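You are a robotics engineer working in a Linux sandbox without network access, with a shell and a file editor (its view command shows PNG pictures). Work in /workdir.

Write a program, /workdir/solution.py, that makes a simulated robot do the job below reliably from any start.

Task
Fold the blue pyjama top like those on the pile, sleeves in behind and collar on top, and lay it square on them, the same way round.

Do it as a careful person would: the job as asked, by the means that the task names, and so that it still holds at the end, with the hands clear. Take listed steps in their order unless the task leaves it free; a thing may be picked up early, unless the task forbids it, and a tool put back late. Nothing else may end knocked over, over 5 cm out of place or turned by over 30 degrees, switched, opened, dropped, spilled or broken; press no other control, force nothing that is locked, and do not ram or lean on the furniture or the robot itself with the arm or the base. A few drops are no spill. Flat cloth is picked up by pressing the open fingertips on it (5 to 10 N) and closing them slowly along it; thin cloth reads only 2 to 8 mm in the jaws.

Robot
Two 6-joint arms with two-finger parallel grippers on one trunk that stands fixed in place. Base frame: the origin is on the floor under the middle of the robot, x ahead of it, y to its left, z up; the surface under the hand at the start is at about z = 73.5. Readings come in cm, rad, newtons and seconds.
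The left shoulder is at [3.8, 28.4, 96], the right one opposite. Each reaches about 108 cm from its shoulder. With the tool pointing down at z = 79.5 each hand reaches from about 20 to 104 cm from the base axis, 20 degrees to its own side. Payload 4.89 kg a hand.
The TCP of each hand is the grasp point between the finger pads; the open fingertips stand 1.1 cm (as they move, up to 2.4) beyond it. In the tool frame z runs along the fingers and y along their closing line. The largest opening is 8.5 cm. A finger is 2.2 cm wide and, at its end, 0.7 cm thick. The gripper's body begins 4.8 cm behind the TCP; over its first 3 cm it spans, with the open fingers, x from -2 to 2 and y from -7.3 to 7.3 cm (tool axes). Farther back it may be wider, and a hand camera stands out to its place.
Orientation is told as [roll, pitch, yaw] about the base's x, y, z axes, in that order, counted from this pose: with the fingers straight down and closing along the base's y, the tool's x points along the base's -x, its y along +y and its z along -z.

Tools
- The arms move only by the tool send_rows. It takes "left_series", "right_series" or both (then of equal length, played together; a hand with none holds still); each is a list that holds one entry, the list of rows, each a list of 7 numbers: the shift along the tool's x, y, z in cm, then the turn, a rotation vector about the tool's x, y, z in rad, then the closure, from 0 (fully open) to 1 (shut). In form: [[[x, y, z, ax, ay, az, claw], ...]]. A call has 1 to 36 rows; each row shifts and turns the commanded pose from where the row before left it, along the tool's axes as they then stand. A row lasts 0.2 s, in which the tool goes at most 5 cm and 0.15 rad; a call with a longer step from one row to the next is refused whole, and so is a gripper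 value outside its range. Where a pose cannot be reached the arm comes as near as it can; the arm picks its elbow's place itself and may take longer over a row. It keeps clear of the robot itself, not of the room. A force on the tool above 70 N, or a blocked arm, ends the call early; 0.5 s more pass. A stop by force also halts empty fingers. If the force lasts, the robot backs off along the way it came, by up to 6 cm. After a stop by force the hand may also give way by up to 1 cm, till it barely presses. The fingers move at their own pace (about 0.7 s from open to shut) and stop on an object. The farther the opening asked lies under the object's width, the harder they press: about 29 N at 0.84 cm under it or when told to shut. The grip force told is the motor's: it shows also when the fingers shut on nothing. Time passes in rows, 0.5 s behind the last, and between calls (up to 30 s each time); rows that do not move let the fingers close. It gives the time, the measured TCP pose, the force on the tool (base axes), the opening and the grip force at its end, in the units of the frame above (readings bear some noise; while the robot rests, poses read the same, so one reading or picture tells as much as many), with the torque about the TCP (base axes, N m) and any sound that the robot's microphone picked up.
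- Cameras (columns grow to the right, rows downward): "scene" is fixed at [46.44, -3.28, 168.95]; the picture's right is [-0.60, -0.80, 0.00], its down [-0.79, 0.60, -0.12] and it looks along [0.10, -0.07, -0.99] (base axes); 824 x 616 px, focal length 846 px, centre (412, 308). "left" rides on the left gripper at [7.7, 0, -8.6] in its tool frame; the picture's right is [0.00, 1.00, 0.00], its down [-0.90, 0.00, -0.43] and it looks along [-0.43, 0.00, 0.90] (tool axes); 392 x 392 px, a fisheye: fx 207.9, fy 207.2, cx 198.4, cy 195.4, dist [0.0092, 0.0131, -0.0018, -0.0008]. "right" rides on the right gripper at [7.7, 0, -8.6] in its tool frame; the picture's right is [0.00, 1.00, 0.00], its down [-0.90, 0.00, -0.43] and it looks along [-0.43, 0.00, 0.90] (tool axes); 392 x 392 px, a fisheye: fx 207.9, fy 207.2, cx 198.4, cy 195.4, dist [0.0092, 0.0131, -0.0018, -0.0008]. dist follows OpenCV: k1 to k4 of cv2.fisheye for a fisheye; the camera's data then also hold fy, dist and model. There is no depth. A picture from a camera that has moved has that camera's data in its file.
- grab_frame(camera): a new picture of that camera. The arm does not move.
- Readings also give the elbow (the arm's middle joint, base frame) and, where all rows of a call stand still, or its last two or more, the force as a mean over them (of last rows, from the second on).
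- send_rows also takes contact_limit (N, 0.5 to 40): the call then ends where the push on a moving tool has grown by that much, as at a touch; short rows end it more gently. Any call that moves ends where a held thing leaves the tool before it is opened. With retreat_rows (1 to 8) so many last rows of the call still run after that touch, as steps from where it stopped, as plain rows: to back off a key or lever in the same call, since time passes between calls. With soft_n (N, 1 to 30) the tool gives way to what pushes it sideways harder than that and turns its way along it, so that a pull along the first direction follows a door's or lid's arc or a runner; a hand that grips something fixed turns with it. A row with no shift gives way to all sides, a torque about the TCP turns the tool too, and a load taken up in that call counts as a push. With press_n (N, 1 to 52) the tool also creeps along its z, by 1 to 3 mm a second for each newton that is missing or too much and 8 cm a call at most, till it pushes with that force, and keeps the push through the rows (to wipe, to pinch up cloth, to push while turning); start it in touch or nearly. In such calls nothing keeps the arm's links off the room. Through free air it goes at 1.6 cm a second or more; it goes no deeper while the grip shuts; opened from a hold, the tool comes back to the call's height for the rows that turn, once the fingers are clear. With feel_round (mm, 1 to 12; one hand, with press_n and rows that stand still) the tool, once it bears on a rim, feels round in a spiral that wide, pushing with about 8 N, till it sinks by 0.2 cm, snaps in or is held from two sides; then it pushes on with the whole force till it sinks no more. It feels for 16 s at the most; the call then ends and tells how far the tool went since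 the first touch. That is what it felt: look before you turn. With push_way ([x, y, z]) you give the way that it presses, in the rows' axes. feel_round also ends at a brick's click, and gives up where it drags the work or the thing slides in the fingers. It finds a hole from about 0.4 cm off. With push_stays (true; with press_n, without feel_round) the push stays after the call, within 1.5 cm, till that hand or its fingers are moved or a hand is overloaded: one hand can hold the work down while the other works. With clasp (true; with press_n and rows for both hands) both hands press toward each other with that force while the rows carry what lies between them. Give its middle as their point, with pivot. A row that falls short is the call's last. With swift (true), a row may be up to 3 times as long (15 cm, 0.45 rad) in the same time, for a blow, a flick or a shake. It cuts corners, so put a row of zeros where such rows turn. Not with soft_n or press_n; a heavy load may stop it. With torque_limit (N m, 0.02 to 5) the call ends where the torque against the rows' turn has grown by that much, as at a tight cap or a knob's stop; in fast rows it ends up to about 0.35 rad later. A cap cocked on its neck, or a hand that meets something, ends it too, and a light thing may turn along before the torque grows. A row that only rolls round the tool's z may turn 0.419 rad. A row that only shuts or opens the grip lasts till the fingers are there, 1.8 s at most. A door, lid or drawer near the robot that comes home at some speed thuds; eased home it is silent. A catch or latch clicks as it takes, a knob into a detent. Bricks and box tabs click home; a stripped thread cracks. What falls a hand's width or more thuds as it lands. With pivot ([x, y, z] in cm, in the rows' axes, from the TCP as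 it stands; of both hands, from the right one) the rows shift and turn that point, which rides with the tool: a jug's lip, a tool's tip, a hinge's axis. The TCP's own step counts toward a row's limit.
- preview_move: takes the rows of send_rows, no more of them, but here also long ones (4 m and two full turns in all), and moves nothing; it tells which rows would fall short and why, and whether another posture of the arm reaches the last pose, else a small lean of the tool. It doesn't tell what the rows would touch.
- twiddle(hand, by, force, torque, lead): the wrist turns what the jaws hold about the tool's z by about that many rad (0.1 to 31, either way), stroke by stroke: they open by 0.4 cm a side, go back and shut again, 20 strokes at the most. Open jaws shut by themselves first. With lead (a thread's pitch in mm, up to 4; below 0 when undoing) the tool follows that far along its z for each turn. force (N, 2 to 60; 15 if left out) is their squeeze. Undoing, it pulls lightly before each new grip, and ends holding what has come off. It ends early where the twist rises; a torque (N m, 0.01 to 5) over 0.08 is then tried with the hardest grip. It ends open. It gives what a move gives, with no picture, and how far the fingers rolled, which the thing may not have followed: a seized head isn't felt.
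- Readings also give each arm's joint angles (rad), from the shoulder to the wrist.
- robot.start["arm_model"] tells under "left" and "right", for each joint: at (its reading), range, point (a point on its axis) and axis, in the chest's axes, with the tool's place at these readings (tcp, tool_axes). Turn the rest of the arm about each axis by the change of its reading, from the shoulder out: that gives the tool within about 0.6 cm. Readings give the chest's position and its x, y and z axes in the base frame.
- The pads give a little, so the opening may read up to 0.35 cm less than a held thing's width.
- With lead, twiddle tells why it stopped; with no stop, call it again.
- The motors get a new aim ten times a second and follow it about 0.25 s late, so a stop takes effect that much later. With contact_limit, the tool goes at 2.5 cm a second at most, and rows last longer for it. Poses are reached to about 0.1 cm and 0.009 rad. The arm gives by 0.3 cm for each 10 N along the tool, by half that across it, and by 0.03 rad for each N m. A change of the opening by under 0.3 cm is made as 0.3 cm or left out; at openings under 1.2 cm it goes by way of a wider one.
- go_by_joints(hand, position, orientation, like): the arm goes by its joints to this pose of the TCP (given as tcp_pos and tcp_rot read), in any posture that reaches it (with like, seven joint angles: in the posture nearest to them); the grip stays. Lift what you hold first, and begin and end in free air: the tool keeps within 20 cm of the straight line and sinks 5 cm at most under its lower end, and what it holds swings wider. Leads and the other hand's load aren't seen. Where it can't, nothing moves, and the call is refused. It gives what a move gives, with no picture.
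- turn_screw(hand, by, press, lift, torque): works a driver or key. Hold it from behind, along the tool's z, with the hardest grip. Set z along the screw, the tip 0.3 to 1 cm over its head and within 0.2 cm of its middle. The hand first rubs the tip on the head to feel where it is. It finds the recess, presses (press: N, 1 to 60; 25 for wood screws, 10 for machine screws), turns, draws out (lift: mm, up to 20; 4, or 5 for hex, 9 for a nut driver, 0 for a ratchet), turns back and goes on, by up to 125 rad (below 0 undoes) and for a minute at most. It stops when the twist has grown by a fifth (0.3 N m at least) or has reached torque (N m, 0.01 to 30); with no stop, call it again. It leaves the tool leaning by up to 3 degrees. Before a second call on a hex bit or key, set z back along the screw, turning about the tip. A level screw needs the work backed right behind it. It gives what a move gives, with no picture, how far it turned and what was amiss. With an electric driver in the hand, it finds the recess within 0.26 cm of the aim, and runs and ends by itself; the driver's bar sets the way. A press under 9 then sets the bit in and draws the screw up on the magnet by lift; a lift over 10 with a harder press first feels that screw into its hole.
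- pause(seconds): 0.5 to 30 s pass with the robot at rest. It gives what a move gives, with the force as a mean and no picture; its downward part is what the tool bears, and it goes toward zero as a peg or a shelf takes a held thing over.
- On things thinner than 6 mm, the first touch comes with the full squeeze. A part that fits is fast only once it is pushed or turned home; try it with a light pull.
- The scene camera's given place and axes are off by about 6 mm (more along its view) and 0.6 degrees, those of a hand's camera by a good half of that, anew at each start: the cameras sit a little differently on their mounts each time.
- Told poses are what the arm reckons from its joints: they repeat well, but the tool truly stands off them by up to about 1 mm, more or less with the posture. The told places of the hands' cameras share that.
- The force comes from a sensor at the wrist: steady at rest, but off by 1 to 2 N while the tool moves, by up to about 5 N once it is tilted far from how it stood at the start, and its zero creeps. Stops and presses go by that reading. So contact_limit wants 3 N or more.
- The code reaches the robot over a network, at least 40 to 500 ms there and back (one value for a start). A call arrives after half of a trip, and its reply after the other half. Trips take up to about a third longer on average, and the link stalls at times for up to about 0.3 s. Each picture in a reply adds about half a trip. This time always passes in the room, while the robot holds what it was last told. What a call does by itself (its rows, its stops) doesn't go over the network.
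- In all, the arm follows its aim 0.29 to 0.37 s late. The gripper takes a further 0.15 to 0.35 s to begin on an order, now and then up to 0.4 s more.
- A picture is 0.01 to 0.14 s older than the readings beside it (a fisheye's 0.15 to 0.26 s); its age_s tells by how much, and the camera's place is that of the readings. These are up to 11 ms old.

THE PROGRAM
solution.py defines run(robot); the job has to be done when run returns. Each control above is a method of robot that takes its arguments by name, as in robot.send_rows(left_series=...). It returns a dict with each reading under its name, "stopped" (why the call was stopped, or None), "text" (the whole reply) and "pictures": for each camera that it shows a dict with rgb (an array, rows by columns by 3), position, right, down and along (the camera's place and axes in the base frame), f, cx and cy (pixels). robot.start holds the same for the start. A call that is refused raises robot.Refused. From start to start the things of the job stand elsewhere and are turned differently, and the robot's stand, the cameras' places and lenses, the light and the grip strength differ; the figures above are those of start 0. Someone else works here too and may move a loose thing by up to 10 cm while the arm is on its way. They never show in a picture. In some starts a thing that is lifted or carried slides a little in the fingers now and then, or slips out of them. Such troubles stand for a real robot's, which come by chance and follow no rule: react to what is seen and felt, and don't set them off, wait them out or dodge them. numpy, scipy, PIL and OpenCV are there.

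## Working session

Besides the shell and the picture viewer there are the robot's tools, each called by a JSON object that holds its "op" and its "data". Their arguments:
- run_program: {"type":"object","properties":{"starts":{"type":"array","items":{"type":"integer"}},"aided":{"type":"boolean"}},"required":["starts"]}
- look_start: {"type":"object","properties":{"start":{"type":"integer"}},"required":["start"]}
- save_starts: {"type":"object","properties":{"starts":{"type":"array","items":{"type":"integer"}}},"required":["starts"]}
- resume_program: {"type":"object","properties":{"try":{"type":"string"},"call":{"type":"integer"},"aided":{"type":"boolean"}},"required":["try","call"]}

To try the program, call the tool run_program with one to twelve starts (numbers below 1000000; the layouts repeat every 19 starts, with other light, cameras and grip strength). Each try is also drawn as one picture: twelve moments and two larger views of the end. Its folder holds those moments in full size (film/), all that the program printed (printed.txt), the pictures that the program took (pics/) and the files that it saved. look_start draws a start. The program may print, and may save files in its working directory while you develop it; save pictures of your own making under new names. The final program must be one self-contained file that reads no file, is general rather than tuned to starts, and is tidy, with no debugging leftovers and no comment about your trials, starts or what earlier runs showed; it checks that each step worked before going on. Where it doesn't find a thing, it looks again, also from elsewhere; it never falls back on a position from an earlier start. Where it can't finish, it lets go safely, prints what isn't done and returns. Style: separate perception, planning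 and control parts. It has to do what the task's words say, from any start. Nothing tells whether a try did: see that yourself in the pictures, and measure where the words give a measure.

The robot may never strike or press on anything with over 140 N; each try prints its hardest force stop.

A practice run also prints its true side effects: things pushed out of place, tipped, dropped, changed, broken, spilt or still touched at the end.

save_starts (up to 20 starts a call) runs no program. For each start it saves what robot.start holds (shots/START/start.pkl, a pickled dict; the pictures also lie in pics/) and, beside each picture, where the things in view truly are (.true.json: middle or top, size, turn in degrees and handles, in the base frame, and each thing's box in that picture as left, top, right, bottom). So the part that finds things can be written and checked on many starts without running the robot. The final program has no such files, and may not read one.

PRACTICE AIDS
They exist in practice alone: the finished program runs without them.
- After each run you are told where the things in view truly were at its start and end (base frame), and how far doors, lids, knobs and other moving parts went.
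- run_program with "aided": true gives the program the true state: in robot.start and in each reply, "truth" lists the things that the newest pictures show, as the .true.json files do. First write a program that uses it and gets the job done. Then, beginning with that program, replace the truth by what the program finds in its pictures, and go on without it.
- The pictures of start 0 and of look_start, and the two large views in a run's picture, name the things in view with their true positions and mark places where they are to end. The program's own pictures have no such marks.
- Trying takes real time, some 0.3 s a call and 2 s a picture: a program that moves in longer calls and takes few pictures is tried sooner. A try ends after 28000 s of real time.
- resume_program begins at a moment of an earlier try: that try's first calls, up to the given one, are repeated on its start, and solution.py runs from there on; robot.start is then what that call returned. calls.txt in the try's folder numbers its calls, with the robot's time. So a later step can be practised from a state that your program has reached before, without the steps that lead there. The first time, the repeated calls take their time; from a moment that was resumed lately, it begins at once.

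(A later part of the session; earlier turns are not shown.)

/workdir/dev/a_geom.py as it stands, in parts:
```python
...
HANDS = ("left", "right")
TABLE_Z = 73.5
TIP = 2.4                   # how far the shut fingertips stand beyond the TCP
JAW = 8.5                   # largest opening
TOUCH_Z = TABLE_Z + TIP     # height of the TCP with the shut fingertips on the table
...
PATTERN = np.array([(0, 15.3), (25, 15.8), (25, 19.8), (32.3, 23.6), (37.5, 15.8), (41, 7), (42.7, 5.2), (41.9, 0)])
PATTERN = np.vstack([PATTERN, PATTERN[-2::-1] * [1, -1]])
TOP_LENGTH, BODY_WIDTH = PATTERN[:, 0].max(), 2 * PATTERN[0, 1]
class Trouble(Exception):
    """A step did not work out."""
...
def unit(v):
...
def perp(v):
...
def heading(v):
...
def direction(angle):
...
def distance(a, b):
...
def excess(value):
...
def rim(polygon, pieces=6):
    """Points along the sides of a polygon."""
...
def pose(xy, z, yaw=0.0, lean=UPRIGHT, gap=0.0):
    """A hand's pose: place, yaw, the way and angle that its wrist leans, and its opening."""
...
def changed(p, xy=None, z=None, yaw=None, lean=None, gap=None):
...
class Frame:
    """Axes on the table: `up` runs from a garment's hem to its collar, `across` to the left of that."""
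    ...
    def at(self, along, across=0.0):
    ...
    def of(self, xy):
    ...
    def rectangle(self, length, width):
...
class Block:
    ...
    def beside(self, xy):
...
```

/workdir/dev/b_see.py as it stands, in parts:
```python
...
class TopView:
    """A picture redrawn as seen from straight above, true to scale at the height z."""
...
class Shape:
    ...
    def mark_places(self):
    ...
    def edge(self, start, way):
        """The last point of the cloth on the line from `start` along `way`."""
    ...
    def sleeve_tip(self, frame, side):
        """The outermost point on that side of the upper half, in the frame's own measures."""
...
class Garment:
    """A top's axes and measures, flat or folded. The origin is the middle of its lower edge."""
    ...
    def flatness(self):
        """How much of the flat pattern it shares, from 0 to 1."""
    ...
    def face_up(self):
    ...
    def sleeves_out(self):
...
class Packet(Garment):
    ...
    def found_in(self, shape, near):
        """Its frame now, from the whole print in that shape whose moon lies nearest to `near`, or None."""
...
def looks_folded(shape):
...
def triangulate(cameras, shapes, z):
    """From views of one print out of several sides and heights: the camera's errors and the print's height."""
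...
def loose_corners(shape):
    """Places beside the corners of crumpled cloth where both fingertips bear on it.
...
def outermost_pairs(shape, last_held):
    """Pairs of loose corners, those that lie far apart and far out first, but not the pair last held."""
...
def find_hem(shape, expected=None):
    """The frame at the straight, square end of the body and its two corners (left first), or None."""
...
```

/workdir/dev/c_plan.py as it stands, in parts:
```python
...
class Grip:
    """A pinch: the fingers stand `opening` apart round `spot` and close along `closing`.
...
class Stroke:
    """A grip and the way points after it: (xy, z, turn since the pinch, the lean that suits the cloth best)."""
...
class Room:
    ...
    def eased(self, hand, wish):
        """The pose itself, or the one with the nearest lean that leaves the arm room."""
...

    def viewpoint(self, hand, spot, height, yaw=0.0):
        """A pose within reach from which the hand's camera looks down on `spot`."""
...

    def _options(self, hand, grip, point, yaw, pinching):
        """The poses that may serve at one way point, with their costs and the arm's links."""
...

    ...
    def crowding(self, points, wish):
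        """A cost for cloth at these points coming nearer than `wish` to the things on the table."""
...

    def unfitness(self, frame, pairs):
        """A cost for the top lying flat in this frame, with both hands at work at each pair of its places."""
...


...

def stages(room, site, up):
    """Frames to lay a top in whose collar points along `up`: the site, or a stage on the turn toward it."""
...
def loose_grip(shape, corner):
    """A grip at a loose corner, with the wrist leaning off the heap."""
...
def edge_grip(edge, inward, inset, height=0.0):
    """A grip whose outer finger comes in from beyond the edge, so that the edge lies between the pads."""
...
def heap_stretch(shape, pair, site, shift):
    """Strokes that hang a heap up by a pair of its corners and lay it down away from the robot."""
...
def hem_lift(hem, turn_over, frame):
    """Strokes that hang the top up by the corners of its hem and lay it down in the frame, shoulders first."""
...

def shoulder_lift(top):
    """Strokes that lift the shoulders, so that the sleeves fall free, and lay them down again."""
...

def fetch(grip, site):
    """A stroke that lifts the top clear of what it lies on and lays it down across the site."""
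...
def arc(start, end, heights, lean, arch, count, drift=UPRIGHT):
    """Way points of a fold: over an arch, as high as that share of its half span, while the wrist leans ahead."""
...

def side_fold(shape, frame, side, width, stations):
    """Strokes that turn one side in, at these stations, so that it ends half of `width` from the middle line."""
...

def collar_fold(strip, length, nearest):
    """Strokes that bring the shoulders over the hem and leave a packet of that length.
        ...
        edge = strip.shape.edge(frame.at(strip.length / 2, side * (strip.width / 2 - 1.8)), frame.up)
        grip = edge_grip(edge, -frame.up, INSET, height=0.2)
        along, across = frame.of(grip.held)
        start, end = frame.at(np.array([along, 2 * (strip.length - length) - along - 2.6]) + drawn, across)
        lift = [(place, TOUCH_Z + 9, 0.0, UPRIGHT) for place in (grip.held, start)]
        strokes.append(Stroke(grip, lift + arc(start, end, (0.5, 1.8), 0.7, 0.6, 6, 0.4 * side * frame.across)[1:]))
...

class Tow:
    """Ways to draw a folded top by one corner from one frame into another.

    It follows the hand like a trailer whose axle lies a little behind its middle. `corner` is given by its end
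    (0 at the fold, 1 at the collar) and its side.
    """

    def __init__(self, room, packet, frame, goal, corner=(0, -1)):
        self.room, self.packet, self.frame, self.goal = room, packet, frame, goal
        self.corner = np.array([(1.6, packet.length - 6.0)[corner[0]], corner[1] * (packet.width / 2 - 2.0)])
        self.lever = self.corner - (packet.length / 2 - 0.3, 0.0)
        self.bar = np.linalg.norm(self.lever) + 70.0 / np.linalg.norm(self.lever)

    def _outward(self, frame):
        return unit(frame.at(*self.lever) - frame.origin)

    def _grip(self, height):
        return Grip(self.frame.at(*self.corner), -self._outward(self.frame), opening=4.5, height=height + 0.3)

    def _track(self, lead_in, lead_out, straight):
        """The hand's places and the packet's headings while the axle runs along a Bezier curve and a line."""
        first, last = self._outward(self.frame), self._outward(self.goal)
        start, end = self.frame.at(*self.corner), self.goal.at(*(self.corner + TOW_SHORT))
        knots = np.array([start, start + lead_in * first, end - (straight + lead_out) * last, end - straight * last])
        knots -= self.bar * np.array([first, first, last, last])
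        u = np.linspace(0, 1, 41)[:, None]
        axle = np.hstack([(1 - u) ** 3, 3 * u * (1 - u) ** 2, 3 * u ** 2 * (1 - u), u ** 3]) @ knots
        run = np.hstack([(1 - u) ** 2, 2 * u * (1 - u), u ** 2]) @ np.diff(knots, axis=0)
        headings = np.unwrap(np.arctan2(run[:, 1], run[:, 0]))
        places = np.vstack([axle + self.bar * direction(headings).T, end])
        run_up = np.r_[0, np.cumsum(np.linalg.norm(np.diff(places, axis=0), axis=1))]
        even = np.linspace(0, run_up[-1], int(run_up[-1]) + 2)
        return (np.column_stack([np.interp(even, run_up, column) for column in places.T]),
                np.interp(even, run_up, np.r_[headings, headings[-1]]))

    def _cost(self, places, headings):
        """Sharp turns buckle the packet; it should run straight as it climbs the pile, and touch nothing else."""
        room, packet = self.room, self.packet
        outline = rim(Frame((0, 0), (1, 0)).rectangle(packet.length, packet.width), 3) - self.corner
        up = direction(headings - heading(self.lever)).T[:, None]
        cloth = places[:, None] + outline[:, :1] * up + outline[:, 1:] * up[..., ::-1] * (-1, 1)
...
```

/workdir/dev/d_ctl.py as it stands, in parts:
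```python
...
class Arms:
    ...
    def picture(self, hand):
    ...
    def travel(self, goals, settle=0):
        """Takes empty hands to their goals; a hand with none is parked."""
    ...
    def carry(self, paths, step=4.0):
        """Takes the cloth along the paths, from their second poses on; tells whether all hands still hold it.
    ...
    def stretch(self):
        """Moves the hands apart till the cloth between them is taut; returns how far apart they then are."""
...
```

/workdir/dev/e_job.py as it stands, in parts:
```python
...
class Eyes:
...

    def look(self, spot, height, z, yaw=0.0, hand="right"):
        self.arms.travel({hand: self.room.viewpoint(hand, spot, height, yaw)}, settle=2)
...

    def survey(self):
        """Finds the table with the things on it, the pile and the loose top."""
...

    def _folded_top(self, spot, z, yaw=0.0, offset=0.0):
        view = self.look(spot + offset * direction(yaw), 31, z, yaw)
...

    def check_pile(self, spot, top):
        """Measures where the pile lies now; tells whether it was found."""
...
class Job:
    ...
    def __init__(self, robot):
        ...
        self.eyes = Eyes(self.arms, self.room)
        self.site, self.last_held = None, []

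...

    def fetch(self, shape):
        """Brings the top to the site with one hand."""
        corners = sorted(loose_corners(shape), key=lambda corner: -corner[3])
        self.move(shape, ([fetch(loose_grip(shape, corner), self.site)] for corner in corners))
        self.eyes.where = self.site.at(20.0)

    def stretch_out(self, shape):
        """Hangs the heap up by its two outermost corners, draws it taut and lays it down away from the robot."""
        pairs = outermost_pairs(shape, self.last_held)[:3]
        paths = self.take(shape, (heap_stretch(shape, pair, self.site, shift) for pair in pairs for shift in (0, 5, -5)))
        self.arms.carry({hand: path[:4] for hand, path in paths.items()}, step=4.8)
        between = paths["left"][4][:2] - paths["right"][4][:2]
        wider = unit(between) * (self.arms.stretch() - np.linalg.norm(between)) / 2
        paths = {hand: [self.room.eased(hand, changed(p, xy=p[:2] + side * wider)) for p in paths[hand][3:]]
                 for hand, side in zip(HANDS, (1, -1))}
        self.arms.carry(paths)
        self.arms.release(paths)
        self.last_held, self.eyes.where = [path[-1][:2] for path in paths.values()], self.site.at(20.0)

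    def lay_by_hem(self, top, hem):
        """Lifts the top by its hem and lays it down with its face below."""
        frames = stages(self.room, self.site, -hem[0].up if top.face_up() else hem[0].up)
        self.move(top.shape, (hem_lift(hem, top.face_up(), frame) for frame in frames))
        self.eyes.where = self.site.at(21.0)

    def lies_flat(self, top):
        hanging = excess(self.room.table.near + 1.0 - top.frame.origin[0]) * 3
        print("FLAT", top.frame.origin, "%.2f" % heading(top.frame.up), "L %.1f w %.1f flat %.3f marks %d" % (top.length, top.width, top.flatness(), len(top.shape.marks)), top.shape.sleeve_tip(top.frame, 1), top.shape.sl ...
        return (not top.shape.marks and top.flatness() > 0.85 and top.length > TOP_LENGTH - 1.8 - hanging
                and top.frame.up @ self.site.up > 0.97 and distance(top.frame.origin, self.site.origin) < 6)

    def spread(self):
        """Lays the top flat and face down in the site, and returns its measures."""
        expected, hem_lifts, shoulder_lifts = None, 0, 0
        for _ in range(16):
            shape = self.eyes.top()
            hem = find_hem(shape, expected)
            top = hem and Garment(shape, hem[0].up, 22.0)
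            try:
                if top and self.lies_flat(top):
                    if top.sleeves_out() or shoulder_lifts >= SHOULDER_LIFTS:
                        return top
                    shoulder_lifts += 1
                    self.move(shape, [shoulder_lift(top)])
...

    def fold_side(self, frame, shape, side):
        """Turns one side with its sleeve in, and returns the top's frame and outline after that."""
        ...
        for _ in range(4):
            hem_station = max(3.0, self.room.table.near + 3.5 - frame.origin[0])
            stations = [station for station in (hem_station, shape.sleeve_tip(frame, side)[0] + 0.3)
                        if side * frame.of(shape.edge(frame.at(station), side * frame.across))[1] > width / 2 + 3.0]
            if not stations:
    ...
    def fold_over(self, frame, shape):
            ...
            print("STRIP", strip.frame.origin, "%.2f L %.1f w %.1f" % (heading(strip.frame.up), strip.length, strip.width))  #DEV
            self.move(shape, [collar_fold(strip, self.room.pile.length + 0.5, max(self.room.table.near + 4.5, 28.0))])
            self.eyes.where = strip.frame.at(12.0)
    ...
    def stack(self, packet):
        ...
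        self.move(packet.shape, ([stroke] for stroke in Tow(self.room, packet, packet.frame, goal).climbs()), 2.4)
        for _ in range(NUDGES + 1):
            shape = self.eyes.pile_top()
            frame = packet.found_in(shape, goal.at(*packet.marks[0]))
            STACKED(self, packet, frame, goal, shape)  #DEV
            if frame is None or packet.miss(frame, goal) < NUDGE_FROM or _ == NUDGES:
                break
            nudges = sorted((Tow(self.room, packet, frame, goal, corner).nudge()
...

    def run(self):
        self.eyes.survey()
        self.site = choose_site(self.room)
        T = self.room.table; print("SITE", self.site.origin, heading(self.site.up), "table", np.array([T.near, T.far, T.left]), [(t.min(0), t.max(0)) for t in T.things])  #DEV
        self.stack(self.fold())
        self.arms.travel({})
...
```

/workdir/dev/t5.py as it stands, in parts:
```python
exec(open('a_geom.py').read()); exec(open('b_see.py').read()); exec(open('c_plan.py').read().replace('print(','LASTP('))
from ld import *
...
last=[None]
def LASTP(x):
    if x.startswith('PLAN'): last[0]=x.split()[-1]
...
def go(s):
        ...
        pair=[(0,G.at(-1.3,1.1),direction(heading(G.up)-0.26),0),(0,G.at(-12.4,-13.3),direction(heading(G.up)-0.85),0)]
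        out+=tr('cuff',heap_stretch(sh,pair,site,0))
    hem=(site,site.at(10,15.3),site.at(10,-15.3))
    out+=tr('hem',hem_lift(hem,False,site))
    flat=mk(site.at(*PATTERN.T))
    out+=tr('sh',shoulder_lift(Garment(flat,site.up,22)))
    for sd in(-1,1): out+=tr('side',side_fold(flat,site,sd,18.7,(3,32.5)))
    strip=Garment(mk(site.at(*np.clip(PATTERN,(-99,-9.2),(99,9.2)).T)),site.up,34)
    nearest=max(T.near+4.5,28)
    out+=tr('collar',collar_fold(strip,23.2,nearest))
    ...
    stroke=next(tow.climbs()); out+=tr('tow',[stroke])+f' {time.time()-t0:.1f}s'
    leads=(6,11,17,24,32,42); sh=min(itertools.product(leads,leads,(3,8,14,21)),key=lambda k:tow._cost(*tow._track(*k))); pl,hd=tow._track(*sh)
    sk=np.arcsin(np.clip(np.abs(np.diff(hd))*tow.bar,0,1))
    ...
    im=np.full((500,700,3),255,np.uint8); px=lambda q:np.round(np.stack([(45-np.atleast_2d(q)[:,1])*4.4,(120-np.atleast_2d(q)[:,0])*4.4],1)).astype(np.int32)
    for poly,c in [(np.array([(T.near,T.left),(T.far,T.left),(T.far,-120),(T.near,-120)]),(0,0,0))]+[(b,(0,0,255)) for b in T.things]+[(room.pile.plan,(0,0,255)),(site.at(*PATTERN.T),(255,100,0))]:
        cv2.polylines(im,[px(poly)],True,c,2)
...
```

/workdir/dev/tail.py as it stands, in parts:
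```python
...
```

```bash
cd /workdir/dev; cat > u6.py <<'E'
exec(open('a_geom.py').read()); import pickle
np.set_printoptions(precision=2,suppress=True,linewidth=200)
D=pickle.load(open('/tmp/tows.pkl','rb'))
y=np.array([d['turn'] for d in D.values()]); print(list(D)); print(y)
for tau in (5,10,15,20,30,50):
    x=np.array([np.degrees((np.abs(np.diff(d['hd']))*np.exp(-np.arange(len(d['hd'])-1)[::-1]/tau)).sum()) for d in D.values()])
    c=np.polyfit(x,y,1); r=y-np.polyval(c,x); print(tau,x,c,'res',r,'rms %.2f'%r.std())
for s,d in D.items(): print(s,d['turn'],np.degrees(d['hd'][::-1][0:70:7]-d['hd'][-1]), 'lever %.1f'%np.degrees(heading(-d['lever'])), 'bar %.1f'%d['bar'])
E
python3 u6.py; python3 u5.py
```

```text
[13, 18, 2, 1, 7, 15, 10, 4, 5, 8, 0, 6]
[  1.9 -15.7   3.4  -1.7  -4.   -5.   -1.9   3.5   1.   -7.9   1.1   4. ]
5 [1.42 7.3  0.19 1.39 5.15 7.86 4.15 0.09 3.19 5.11 6.54 0.13] [-1.48  3.47] res [ 0.53 -8.35  0.21 -3.12  0.15  3.17  0.78  0.15  2.25 -3.8   7.31  0.72] rms 3.70
10 [ 6.92 16.93  3.15  6.99 13.29 19.38 12.91  1.67  9.9  14.87 16.34  2.32] [-0.68  5.34] res [ 1.3  -9.45  0.22 -2.25 -0.24  2.93  1.6  -0.69  2.44 -3.06  6.95  0.25] rms 3.78
15 [14.46 24.99  9.4  14.78 21.47 29.67 23.14  5.64 18.26 25.23 26.07  7.33] [-0.5   7.33] res [  1.74 -10.64   0.73  -1.71  -0.69   2.37   2.24  -1.03   2.72  -2.73   6.69   0.31] rms 4.00
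20 [22.87 32.12 17.3  23.37 29.52 38.91 33.6  11.31 27.28 35.16 35.6  14.06] [-0.41  9.09] res [  2.09 -11.75   1.33  -1.3   -1.1    1.71   2.65  -1.     2.99  -2.71   6.46   0.62] rms 4.25
30 [39.98 45.11 33.84 40.5  44.74 55.51 53.25 24.49 44.89 53.16 53.32 29.16] [-0.3  11.32] res [  2.71 -13.34   2.35  -0.73  -1.75   0.52   2.94  -0.39   3.3   -3.09   5.96   1.53] rms 4.67
50 [69.38 67.27 61.18 69.09 69.51 82.77 84.39 48.54 73.26 81.87 81.11 56.46] [-0.2  12.31] res [  3.47 -14.55   3.33  -0.19  -2.4   -0.75   2.67   0.9    3.35  -3.83   5.02   2.99] rms 5.08
13 1.9 [  0.     0.     7.07  17.53  30.32  44.78  60.01  75.1   89.52 103.23] lever 39.9 bar 18.3
18 -15.7 [ 0.   10.08 26.76 40.53 50.72 58.11 63.79 68.54 72.97 77.55] lever 39.1 bar 18.0
2 3.4 [  0.     0.     0.     0.    16.36  34.36  52.91  71.52  89.93 107.95] lever 40.1 bar 17.6
1 -1.7 [  0.     0.     6.76  17.36  30.96  46.79  63.44  79.64  94.38 107.3 ] lever 39.1 bar 18.0
7 -4.0 [ 0.    6.65 18.97 31.5  43.5  54.53 64.62 74.12 83.69 94.19] lever 39.8 bar 17.9
15 -5.0 [  0.    10.34  28.98  47.09  62.84  74.71  83.14  89.54  95.08 100.68] lever 42.2 bar 18.5
10 -1.9 [  0.     4.61  15.45  30.28  48.02  66.81  85.29 102.22 116.71 129.15] lever 37.0 bar 18.0
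4 3.5 [ 0.    0.    0.    0.    6.78 16.01 28.23 43.41 60.49 78.35] lever 42.2 bar 18.3
5 1.0 [  0.     3.69  11.69  22.25  35.52  50.94  67.4   83.92  99.85 115.06] lever 38.4 bar 17.8
8 -7.9 [  0.     5.84  19.23  35.94  54.12  72.08  88.09 100.83 110.3  117.81] lever 37.7 bar 18.1
0 1.1 [  0.     8.7   23.93  38.34  51.41  63.32  74.94  87.44 101.81 118.23] lever 41.9 bar 18.4
6 4.0 [ 0.    0.    0.    0.   10.51 24.27 40.43 57.77 75.2  91.84] lever 38.0 bar 18.1
[13, 18, 2, 1, 7, 15, 10, 4, 5, 8, 0, 6] [  1.9 -15.7   3.4  -1.7  -4.   -5.   -1.9   3.5   1.   -7.9   1.1   4. ]
0 all [  0.29 -77.47   5.82] [ 0.52  9.25 -0.82  4.38 -0.18 -3.5  -2.69  0.27 -2.67  1.96 -5.85 -0.67] rms 3.77
0 no18 [  0.28 -92.28   5.97] [ 0.61 12.65 -1.44  4.22  1.61  0.71 -2.26 -0.07 -2.2   3.05 -3.04 -1.19] rms 2.20
1 all [  1.13 -50.1    4.24] [ 1.69  8.46 -0.49  5.47 -1.64 -3.3  -2.82 -0.6  -3.59  2.17 -4.52 -0.91] rms 3.71
1 no18 [13.13 -0.24  5.14] [-0.83 12.98 -1.16  2.7   3.08 -1.15 -0.5  -0.15 -1.02  5.04 -4.77 -1.24] rms 2.54
```

```bash
cd /workdir/dev; cp -r /workdir/dev /workdir/dev_v3 2>/dev/null; python3 - <<'E'
import re
def sub(f,a,b,n=1):
    s=open(f).read(); assert s.count(a)>=1,(f,a); s=s.replace(a,b) if n==0 else s.replace(a,b,n); open(f,'w').write(s)
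def cut(f,a,b,new):
    s=open(f).read(); i=s.index(a); j=s.index(b,i) if b else len(s); open(f,'w').write(s[:i]+new+s[j:])
# ---- planning
cut('c_plan.py','    def viewpoint(','    def _options','''    def viewpoint(self, hand, spot, height, yaw=0.0, slant=0.0):
        """A pose within reach from which the hand's camera looks down on `spot`, or at it from one side."""
        base = self.arms[hand].base[:2]
        out = spot + 0.12 * height * direction(yaw) - base
        lean = min(0.4, excess(np.linalg.norm(out) - 74.0) / 35)
        place = base + unit(out) * np.clip(np.linalg.norm(out), 34.0, 74.0 + 22 * lean)
        aside = perp(unit(out))
        return self.eased(hand, pose(place + height * np.sin(slant) * aside, TABLE_Z + height * np.cos(slant), yaw,
                                     slant * aside - lean * unit(out), JAW))

''')
cut('c_plan.py','    def unfitness(','def stages','''    def unfitness(self, frame, pairs, clearance=5.0):
        """A cost for the top lying flat in this frame, with both hands at work at each pair of its places."""
        cloth = frame.at(*rim(PATTERN).T)
        strain = self.strain(frame.at(*np.moveaxis(np.array(pairs, float), -1, 0)))
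        return (np.minimum(strain[0, :, 0] + strain[1, :, 1], strain[0, :, 1] + strain[1, :, 0]).sum()
                + 3.0 * self.crowding(cloth, 1.0) + 0.03 * self.crowding(cloth, 5.0)
                + 0.5 * excess(clearance - self.pile.block.beside(cloth).min()) ** 2
                + excess(max(self.table.near + 0.5, 23.0) - cloth[:, 0].min()) ** 2
                + excess(cloth[:, 1].max() + 1.0 - self.table.left) ** 2)


def landing(site):
    """Where the top is first laid flat: so far to the right of the site as a sleeve needs to roll out."""
    return Frame(site.at(0.0, -12.0), site.up)


def choose_site(room):
    """The frame in which the top is to lie while it is folded: clear of all else and within both hands' reach."""
    left, right, hem = [(3, 14), (32, 22)], [(3, -14), (32, -22)], [(2, 13), (2, -13)]
    folds = [left, right, [(40, 7.5), (40, -7.5)], [(1, 7.5), (1, -7.5)]]

    def cost(site):
        return (room.unfitness(site, folds) + room.unfitness(landing(site), [left, hem, [(33, 20), (33, -20)]], 0.0)
                + 0.004 * excess(46.0 - abs(site.at(10.0)[1] - room.pile.centre[1])) ** 2
                + 0.03 * excess(room.table.near + 6.0 - site.origin[0]) ** 2 + 4.0 * (heading(site.up) + 0.05) ** 2)

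    return min((Frame((room.table.near + back, y), direction(angle)) for angle in (-0.3, -0.2, -0.1, 0.0, 0.1)
                for back in np.arange(-3.0, 15.0) for y in np.arange(-30.0, 15.0, 2.0)), key=cost)


''')
cut('c_plan.py','def shoulder_lift','def fetch','')
cut('c_plan.py','def side_fold','def collar_fold','''def side_stations(table, shape, frame, side):
    """Where one side is taken: near the hem, but over the table, and at the tip of the sleeve."""
    return [max(3.0, table.near + 3.5 - frame.origin[0]), shape.sleeve_tip(frame, side)[0] + 0.3]


def side_grips(shape, frame, side, stations):
    return [edge_grip(shape.edge(frame.at(station), side * frame.across), -side * frame.across, 0.9) for station in stations]


def side_draw(top, side, stations, frame):
    """Strokes that draw the flat top by one side into the frame, which rolls the other sleeve out from under it."""
    strokes = []
    for grip in side_grips(top.shape, top.frame, side, stations):
        end = frame.at(*top.frame.of(grip.held))
        strokes.append(Stroke(grip, [(0.8 * grip.held + 0.2 * end, TOUCH_Z + 1.5, 0.0, grip.lean),
                                     (end, TOUCH_Z + 0.9, 0.0, 3 * grip.lean)]))
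    return strokes


def side_fold(shape, frame, side, width, stations):
    """Strokes that turn one side in, at these stations, so that it ends half of `width` from the middle line."""
    bulges = (0.5, 0.1) if side > 0 else (-0.3, -0.5)   # how far the fold ends beyond its line, at hem and sleeve
    strokes = []
    for grip in side_grips(shape, frame, side, stations):
        along, across = frame.of(grip.held)
        line = width / 2 - np.interp(along, (3, 32), bulges)
        strokes.append(Stroke(grip, arc(grip.held, frame.at(along, side * 2 * line - across), (0.3, 0.9), 0.6, 0.8, 4)))
    return strokes


''')
sub('c_plan.py','edge_grip(edge, -frame.up, INSET, height=0.2)','edge_grip(edge, -frame.up, 1.5, height=0.2)')
sub('c_plan.py','lift = [(place, TOUCH_Z + 9,','lift = [(place, TOUCH_Z + 10,')
cut('c_plan.py','class Tow:',None,'''class Tow:
    """Ways to draw a folded top by a corner of its fold from one frame into another.

    It follows the hand like a trailer whose axle lies behind its centre of weight, toward the sleeves.
    """

    GATHER = 1.35       # how much cloth the pinch draws toward the corner

    def __init__(self, room, packet, frame, goal, side=-1):
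        self.room, self.packet, self.frame, self.goal = room, packet, frame, goal
        self.corner = np.array([1.6, side * (packet.width / 2 - 2.0)])
        self.lever = self.corner - (packet.length / 2 + 1.2, 0.0)
        self.bar = np.linalg.norm(self.lever) + 4.0

    def _outward(self, frame):
        return unit(frame.at(*self.lever) - frame.origin)

    def _track(self, lead_in, lead_out, straight):
        """The hand's places and the packet's headings while the axle runs along a Bezier curve and a line."""
        first, last = self._outward(self.frame), self._outward(self.goal)
        start, end = self.frame.at(*self.corner), self.goal.at(*self.corner) - self.GATHER * last
        knots = np.array([start, start + lead_in * first, end - (straight + lead_out) * last, end - straight * last])
        knots -= self.bar * np.array([first, first, last, last])
        u = np.linspace(0, 1, 41)[:, None]
        axle = np.hstack([(1 - u) ** 3, 3 * u * (1 - u) ** 2, 3 * u ** 2 * (1 - u), u ** 3]) @ knots
        run = np.hstack([(1 - u) ** 2, 2 * u * (1 - u), u ** 2]) @ np.diff(knots, axis=0)
        headings = np.unwrap(np.arctan2(run[:, 1], run[:, 0]))
        places = np.vstack([axle + self.bar * direction(headings).T, end])
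        run_up = np.r_[0, np.cumsum(np.linalg.norm(np.diff(places, axis=0), axis=1))]
        even = np.linspace(0, run_up[-1], int(run_up[-1]) + 2)
        return (np.column_stack([np.interp(even, run_up, column) for column in places.T]),
                np.interp(even, run_up, np.r_[headings, headings[-1]]))

    def _cost(self, places, headings):
        """Sharp turns buckle the packet; it should run straight as it climbs the pile, and touch nothing else."""
        room, packet = self.room, self.packet
        outline = rim(Frame((0, 0), (1, 0)).rectangle(packet.length, packet.width), 3) - self.corner
        up = direction(headings - heading(self.lever)).T[:, None]
        cloth = places[:, None] + outline[:, :1] * up + outline[:, 1:] * up[..., ::-1] * (-1, 1)
        skew = np.arcsin(np.clip(np.abs(np.diff(headings)) * self.bar, 0, 1))
        early = room.pile.block.beside(cloth[:-38].reshape(-1, 2)).min(initial=9.0)
        span = np.linalg.norm(places - room.arms["right"].base[:2], axis=1)
        return (2.0 * (excess(skew - 0.75) ** 2).sum() + 0.05 * (skew ** 2).sum()
                + 3.0 * (skew[-20:] ** 2).sum() + 0.4 * (skew[-28:] ** 2).sum()
                + 0.01 * (excess(span - 88.0) ** 2 + excess(33.0 - span) ** 2).sum()
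                + room.crowding(cloth, 1.5) + 0.3 * excess(1.5 - early) ** 2
                + excess(cloth[..., 0].max() + 1.0 - room.table.far) ** 2 + 0.01 * len(places))

    def climbs(self):
        """The best few strokes from the table onto the pile, with the corner held high so as not to push the pile."""
        leads = (6, 11, 17, 24, 32, 42)
        tracks = [self._track(*shape) for shape in itertools.product(leads, leads, (3, 8, 14, 18, 22, 28))]
        grip, pile = Grip(self.frame.at(*self.corner), -self._outward(self.frame), opening=4.5, height=0.3), self.room.pile
        for places, headings in sorted(tracks, key=lambda track: self._cost(*track))[:12]:
            print("TOW cost %.2f n %d" % (self._cost(places, headings), len(places)), np.degrees(headings[::-1][0:42:7] - headings[-1]))  #DEV
            heights = np.interp(pile.block.beside(places), (4, 12), (pile.top + TIP + 10.5, TOUCH_Z + 1.5))
            heights = np.minimum(heights, pile.top + TIP + 1.2 + 0.62 * np.arange(len(places))[::-1])
            picks = np.linspace(0, len(places) - 1, len(places) // 6 + 2).astype(int)[1:]
            yield Stroke(grip, [(places[i], heights[i], headings[i] - headings[0], 0.6 * direction(headings[i]))
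                                for i in picks])
''')
# ---- job
cut('e_job.py','    def look(','    def survey','''    def look(self, spot, height, z, yaw=0.0, slant=0.0, hand="right"):
        self.arms.travel({hand: self.room.viewpoint(hand, spot, height, yaw, slant)}, settle=2)
        return TopView(self.arms.picture(hand), z)

''')
cut('e_job.py','    def _folded_top(','    def check_pile','''    def _folded_top(self, spot, z, height=31, yaw=0.0, slant=0.0):
        view = self.look(spot, height, z, yaw, slant)
        shapes = [shape for shape in view.shapes() if looks_folded(shape) and distance(shape.centre, spot) < 15]
        return (view.camera, shapes[0]) if shapes else None

    def _measure_pile(self, spot):
        """Looks at the pile from several sides, which also tells its height and how the camera sits."""
        z = TABLE_Z + 3.4
        for _ in range(2):
            first = self._folded_top(spot, z)
            if first is None:
                return False
            spot, moon = first[1].centre, first[1].mark_places()[0]
            views = [self._folded_top(spot, z, 33, slant=slant) for slant in (0.5, -0.5)]
            views += [self._folded_top(spot - 6.0 * direction(yaw), z, yaw=yaw) for yaw in (-1.9, 1.3)]
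            views = [view for view in views if view and distance(view[1].mark_places()[0], moon) < 2.0]
            if len(views) >= 3:
                self.arms.mount["right"], z = triangulate(*zip(first, *views), z)
                print("MOUNT", len(views), self.arms.mount["right"] * [1, 1, 1, 57, 57, 57, 100], "%.2f" % z); pickle.dump([v[0].data for v in [first] + views], open("calib.pkl", "wb"))  #DEV
                break
        return self.check_pile(spot, z + 0.8)

''')
cut('e_job.py','    def fetch(','    def fold_side','''    def fetch(self, shape):
        """Brings the top to the landing with one hand."""
        corners = sorted(loose_corners(shape), key=lambda corner: -corner[3])
        self.move(shape, ([fetch(loose_grip(shape, corner), self.landing)] for corner in corners))
        self.eyes.where = self.landing.at(20.0)

    def stretch_out(self, shape):
        """Hangs the heap up by its two outermost corners, draws it taut and lays it down away from the robot."""
        pairs = outermost_pairs(shape, self.last_held)[:3]
        paths = self.take(shape, (heap_stretch(shape, pair, self.landing, shift) for pair in pairs for shift in (0, 5, -5)))
        self.arms.carry({hand: path[:4] for hand, path in paths.items()}, step=4.8)
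        between = paths["left"][4][:2] - paths["right"][4][:2]
        wider = unit(between) * (self.arms.stretch() - np.linalg.norm(between)) / 2
        paths = {hand: [self.room.eased(hand, changed(p, xy=p[:2] + side * wider)) for p in paths[hand][3:]]
                 for hand, side in zip(HANDS, (1, -1))}
        self.arms.carry(paths)
        self.arms.release(paths)
        self.last_held, self.eyes.where = [path[-1][:2] for path in paths.values()], self.landing.at(20.0)

    def lay_by_hem(self, top, hem):
        """Lifts the top by its hem and lays it down with its face below."""
        frames = stages(self.room, self.landing, -hem[0].up if top.face_up() else hem[0].up)
        self.move(top.shape, (hem_lift(hem, top.face_up(), frame) for frame in frames))
        self.eyes.where = self.landing.at(21.0)

    def draw_aside(self, top, side):
        """Draws the flat top to the left into the site, or to the right back to the landing."""
        frame = self.site if side > 0 else self.landing
        self.move(top.shape, [side_draw(top, side, side_stations(self.room.table, top.shape, top.frame, side), frame)])
        self.eyes.where = frame.at(21.0)

    def lies_flat(self, top):
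        """Whether it lies smooth and face down, in or near the site."""
        hanging = excess(self.room.table.near + 1.0 - top.frame.origin[0]) * 3
        along, across = self.site.of(top.frame.origin)
        print("FLAT", top.frame.origin, "%.2f" % heading(top.frame.up), "L %.1f w %.1f flat %.3f marks %d" % (top.length, top.width, top.flatness(), len(top.shape.marks)), top.shape.sleeve_tip(top.frame, 1), top.shape.sleeve_tip(top.frame, -1))  #DEV
        return (not top.shape.marks and top.flatness() > 0.85 and top.length > TOP_LENGTH - 1.8 - hanging
                and top.frame.up @ self.site.up > 0.97 and abs(along) < 5.0 and -18.0 < across < 5.0)

    def spread(self):
        """Lays the top flat and face down in the site, with its sleeves out, and returns its measures."""
        expected, hem_lifts, returns = None, 0, 0
        for _ in range(18):
            shape = self.eyes.top()
            hem = find_hem(shape, expected)
            top = hem and Garment(shape, hem[0].up, 22.0)
            try:
                if top and self.lies_flat(top):
                    if self.site.of(top.frame.origin)[1] < -5.0:
                        self.draw_aside(top, 1)
                    elif (top.sleeves_out() and returns >= ALWAYS_BACK) or returns >= 2:
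                        return top
                    else:
                        returns += 1
                        self.draw_aside(top, -1)
                elif top and hem_lifts < 3:
                    hem_lifts += 1
                    self.lay_by_hem(top, hem)
                else:
                    hem_lifts = 0
                    self.stretch_out(shape)
                expected = self.site.up
            except OutOfReach:
                self.fetch(shape)
            except Missed as reason:
                print("Trying again: %s." % reason)
        raise Trouble("the top could not be spread flat")

''')
sub('e_job.py','''            hem_station = max(3.0, self.room.table.near + 3.5 - frame.origin[0])
            stations = [station for station in (hem_station, shape.sleeve_tip(frame, side)[0] + 0.3)
''','''            stations = [station for station in side_stations(self.room.table, shape, frame, side)
''')
sub('e_job.py','max(self.room.table.near + 4.5, 28.0)','max(self.room.table.near + 7.5, 33.0)')
sub('e_job.py','self.site, self.last_held = None, []','self.site, self.landing, self.last_held = None, None, []')
sub('e_job.py','        self.site = choose_site(self.room)\n','        self.site = choose_site(self.room)\n        self.landing = landing(self.site)\n')
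cut('e_job.py','        for _ in range(NUDGES + 1):','    def run(self)','''        shape = self.eyes.pile_top()
        frame = packet.found_in(shape, goal.at(*packet.marks[0]))
        STACKED(self, packet, frame, goal, shape)  #DEV

''')
cut('e_job.py','\n\nSHOULDER_LIFTS',None,'')
open('tail.py','w').write('\nALWAYS_BACK = 0\n')
# ---- planner check
s=open('t5.py').read()
s=s.replace("heap_stretch(sh,pair,site,0)","heap_stretch(sh,pair,landing(site),0)").replace("hem=(site,site.at(10,15.3),site.at(10,-15.3))","L=landing(site); hem=(L,L.at(40,15.3),L.at(40,-15.3)); hem=(Frame(L.at(10),L.up),L.at(10,15.3),L.at(10,-15.3))").replace("hem_lift(hem,False,site)","hem_lift(hem,False,L)")
s=s.replace("out+=tr('sh',shoulder_lift(Garment(flat,site.up,22)))","out+=tr('dl',side_draw(Garment(mk(L.at(*PATTERN.T)),L.up,22),1,(3,32.5),site))+tr('dr',side_draw(Garment(flat,L.up,22),-1,(3,32.5),L))")
s=s.replace("max(T.near+4.5,28)","max(T.near+7.5,33)").replace("(3,8,14,21)","(3,8,14,18,22,28)").replace("(site.at(*PATTERN.T),(255,100,0))]","(site.at(*PATTERN.T),(255,100,0)),(L.at(*PATTERN.T),(255,220,150))]").replace("def LASTP(x):","def LASTP(x,*a):")
open('t5.py','w').write(s)
E
time python3 t5.py
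```

```text
 0 n38 l33 site back 2 y -8 a 0.1 2.8s cuff:0.10 hem:0.81 dl:0.03 dr:0.09 side:0.13 side:0.13 collar:0.23 tow:1.78 1.4s (11, 42, 3) c26.2 skew 1.28 end 0.50
 1 n29 l22 site back 2 y -24 a 0.1 1.8s cuff:0.22 hem:1.45 dl:0.03 dr:0.61 side:0.16 side:0.21 collar:1.24 tow:0.95 1.6s (24, 32, 22) c7.7 skew 1.02 end 0.07
 2 n29 l32 site back 5 y -18 a 0.1 2.5s cuff:0.20 hem:0.89 dl:0.03 dr:0.28 side:0.13 side:0.13 collar:0.79 tow:0.28 1.1s (24, 17, 22) c6.0 skew 0.88 end 0.09
 3 n29 l22 site back 0 y -12 a 0.0 2.7s cuff:0.39 hem:1.02 dl:0.03 dr:0.19 side:0.13 side:0.13 collar:0.56 tow:0.39 1.5s (11, 17, 22) c25.0 skew 1.29 end 0.12
 4 n24 l18 site back 0 y -18 a 0.0 3.0s cuff:0.89 hem:1.80 dl:0.03 dr:0.80 side:0.31 side:0.25 collar:1.08 tow:0.33 2.1s (17, 17, 22) c6.8 skew 1.04 end 0.09
 5 n34 l28 site back 2 y -18 a 0.1 2.3s cuff:0.10 hem:1.40 dl:0.03 dr:0.30 side:0.13 side:0.13 collar:0.56 tow:0.88 1.2s (24, 24, 22) c8.9 skew 1.00 end 0.09
 6 n19 l32 site back 4 y -16 a 0.0 2.5s cuff:1.33 hem:1.89 dl:0.04 dr:0.79 side:0.32 side:0.21 collar:0.73 tow:1.17 1.4s (24, 32, 22) c4.5 skew 0.87 end 0.06
 7 n29 l13 site back 0 y -14 a 0.0 2.3s cuff:0.58 hem:1.06 dl:0.09 dr:0.20 side:0.13 side:0.27 collar:1.29 tow:0.44 1.8s (11, 17, 22) c28.5 skew 1.35 end 0.13
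 8 n34 l18 site back 1 y -20 a 0.0 2.2s cuff:0.22 hem:1.37 dl:0.03 dr:0.33 side:0.13 side:0.13 collar:0.77 tow:1.69 2.4s (24, 42, 8) c26.3 skew 1.03 end 0.46
 9 n24 l28 site back 1 y -14 a 0.0 2.6s cuff:0.66 hem:1.38 dl:0.03 dr:0.56 side:0.16 side:0.13 collar:0.86 tow:0.91 1.5s (17, 42, 3) c39.3 skew 1.17 end 0.62
10 n19 l33 site back 3 y -14 a 0.0 2.8s cuff:1.55 hem:12.12 dl:0.04 dr:0.82 side:0.25 side:0.18 collar:0.70 tow:1.73 0.4s (24, 42, 8) c20.9 skew 1.03 end 0.38
11 n34 l27 site back 2 y -18 a 0.1 2.3s cuff:0.10 hem:1.40 dl:0.03 dr:0.31 side:0.13 side:0.13 collar:0.56 tow:1.37 2.4s (24, 42, 8) c14.6 skew 0.83 end 0.34
12 n39 l33 site back 2 y -14 a 0.1 2.8s cuff:0.10 hem:1.31 dl:0.03 dr:0.19 side:0.13 side:0.13 collar:0.29 tow:0.96 0.9s (24, 17, 22) c7.0 skew 0.95 end 0.10
13 n29 l33 site back 4 y -20 a 0.1 3.6s cuff:0.22 hem:0.98 dl:0.03 dr:0.33 side:0.13 side:0.13 collar:0.84 tow:1.29 1.8s (32, 32, 22) c6.7 skew 0.93 end 0.06
14 n19 l32 site back 4 y -18 a 0.1 3.6s cuff:0.64 hem:1.14 dl:0.04 dr:0.69 side:0.23 side:0.22 collar:0.93 tow:0.53 1.0s (17, 17, 22) c10.8 skew 1.11 end 0.09
15 n39 l13 site back 0 y -12 a 0.0 3.6s cuff:0.20 hem:1.37 dl:0.27 dr:0.09 side:0.13 side:0.39 collar:0.71 tow:2.43 1.7s (11, 42, 8) c34.7 skew 1.38 end 0.45
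16 n29 l22 site back 3 y -24 a 0.1 2.2s cuff:0.23 hem:1.45 dl:0.03 dr:0.61 side:0.16 side:0.18 collar:1.72 tow:1.05 0.3s (24, 42, 8) c17.7 skew 1.01 end 0.37
17 n39 l32 site back 1 y -8 a 0.0 3.1s cuff:0.11 hem:1.30 dl:0.03 dr:0.09 side:0.13 side:0.13 collar:0.27 tow:1.43 0.9s (17, 24, 22) c11.0 skew 1.11 end 0.08
18 n39 l3 site back 0 y -22 a 0.0 0.8s cuff:1.61 hem:inf dl:0.18 dr:0.41 side:0.13 side:0.38 collar:2.56 tow:2.92 0.6s (32, 42, 3) c17.5 skew 0.75 end 0.38
real	1m30.286s
user	2m49.117s
sys	0m3.035s
```

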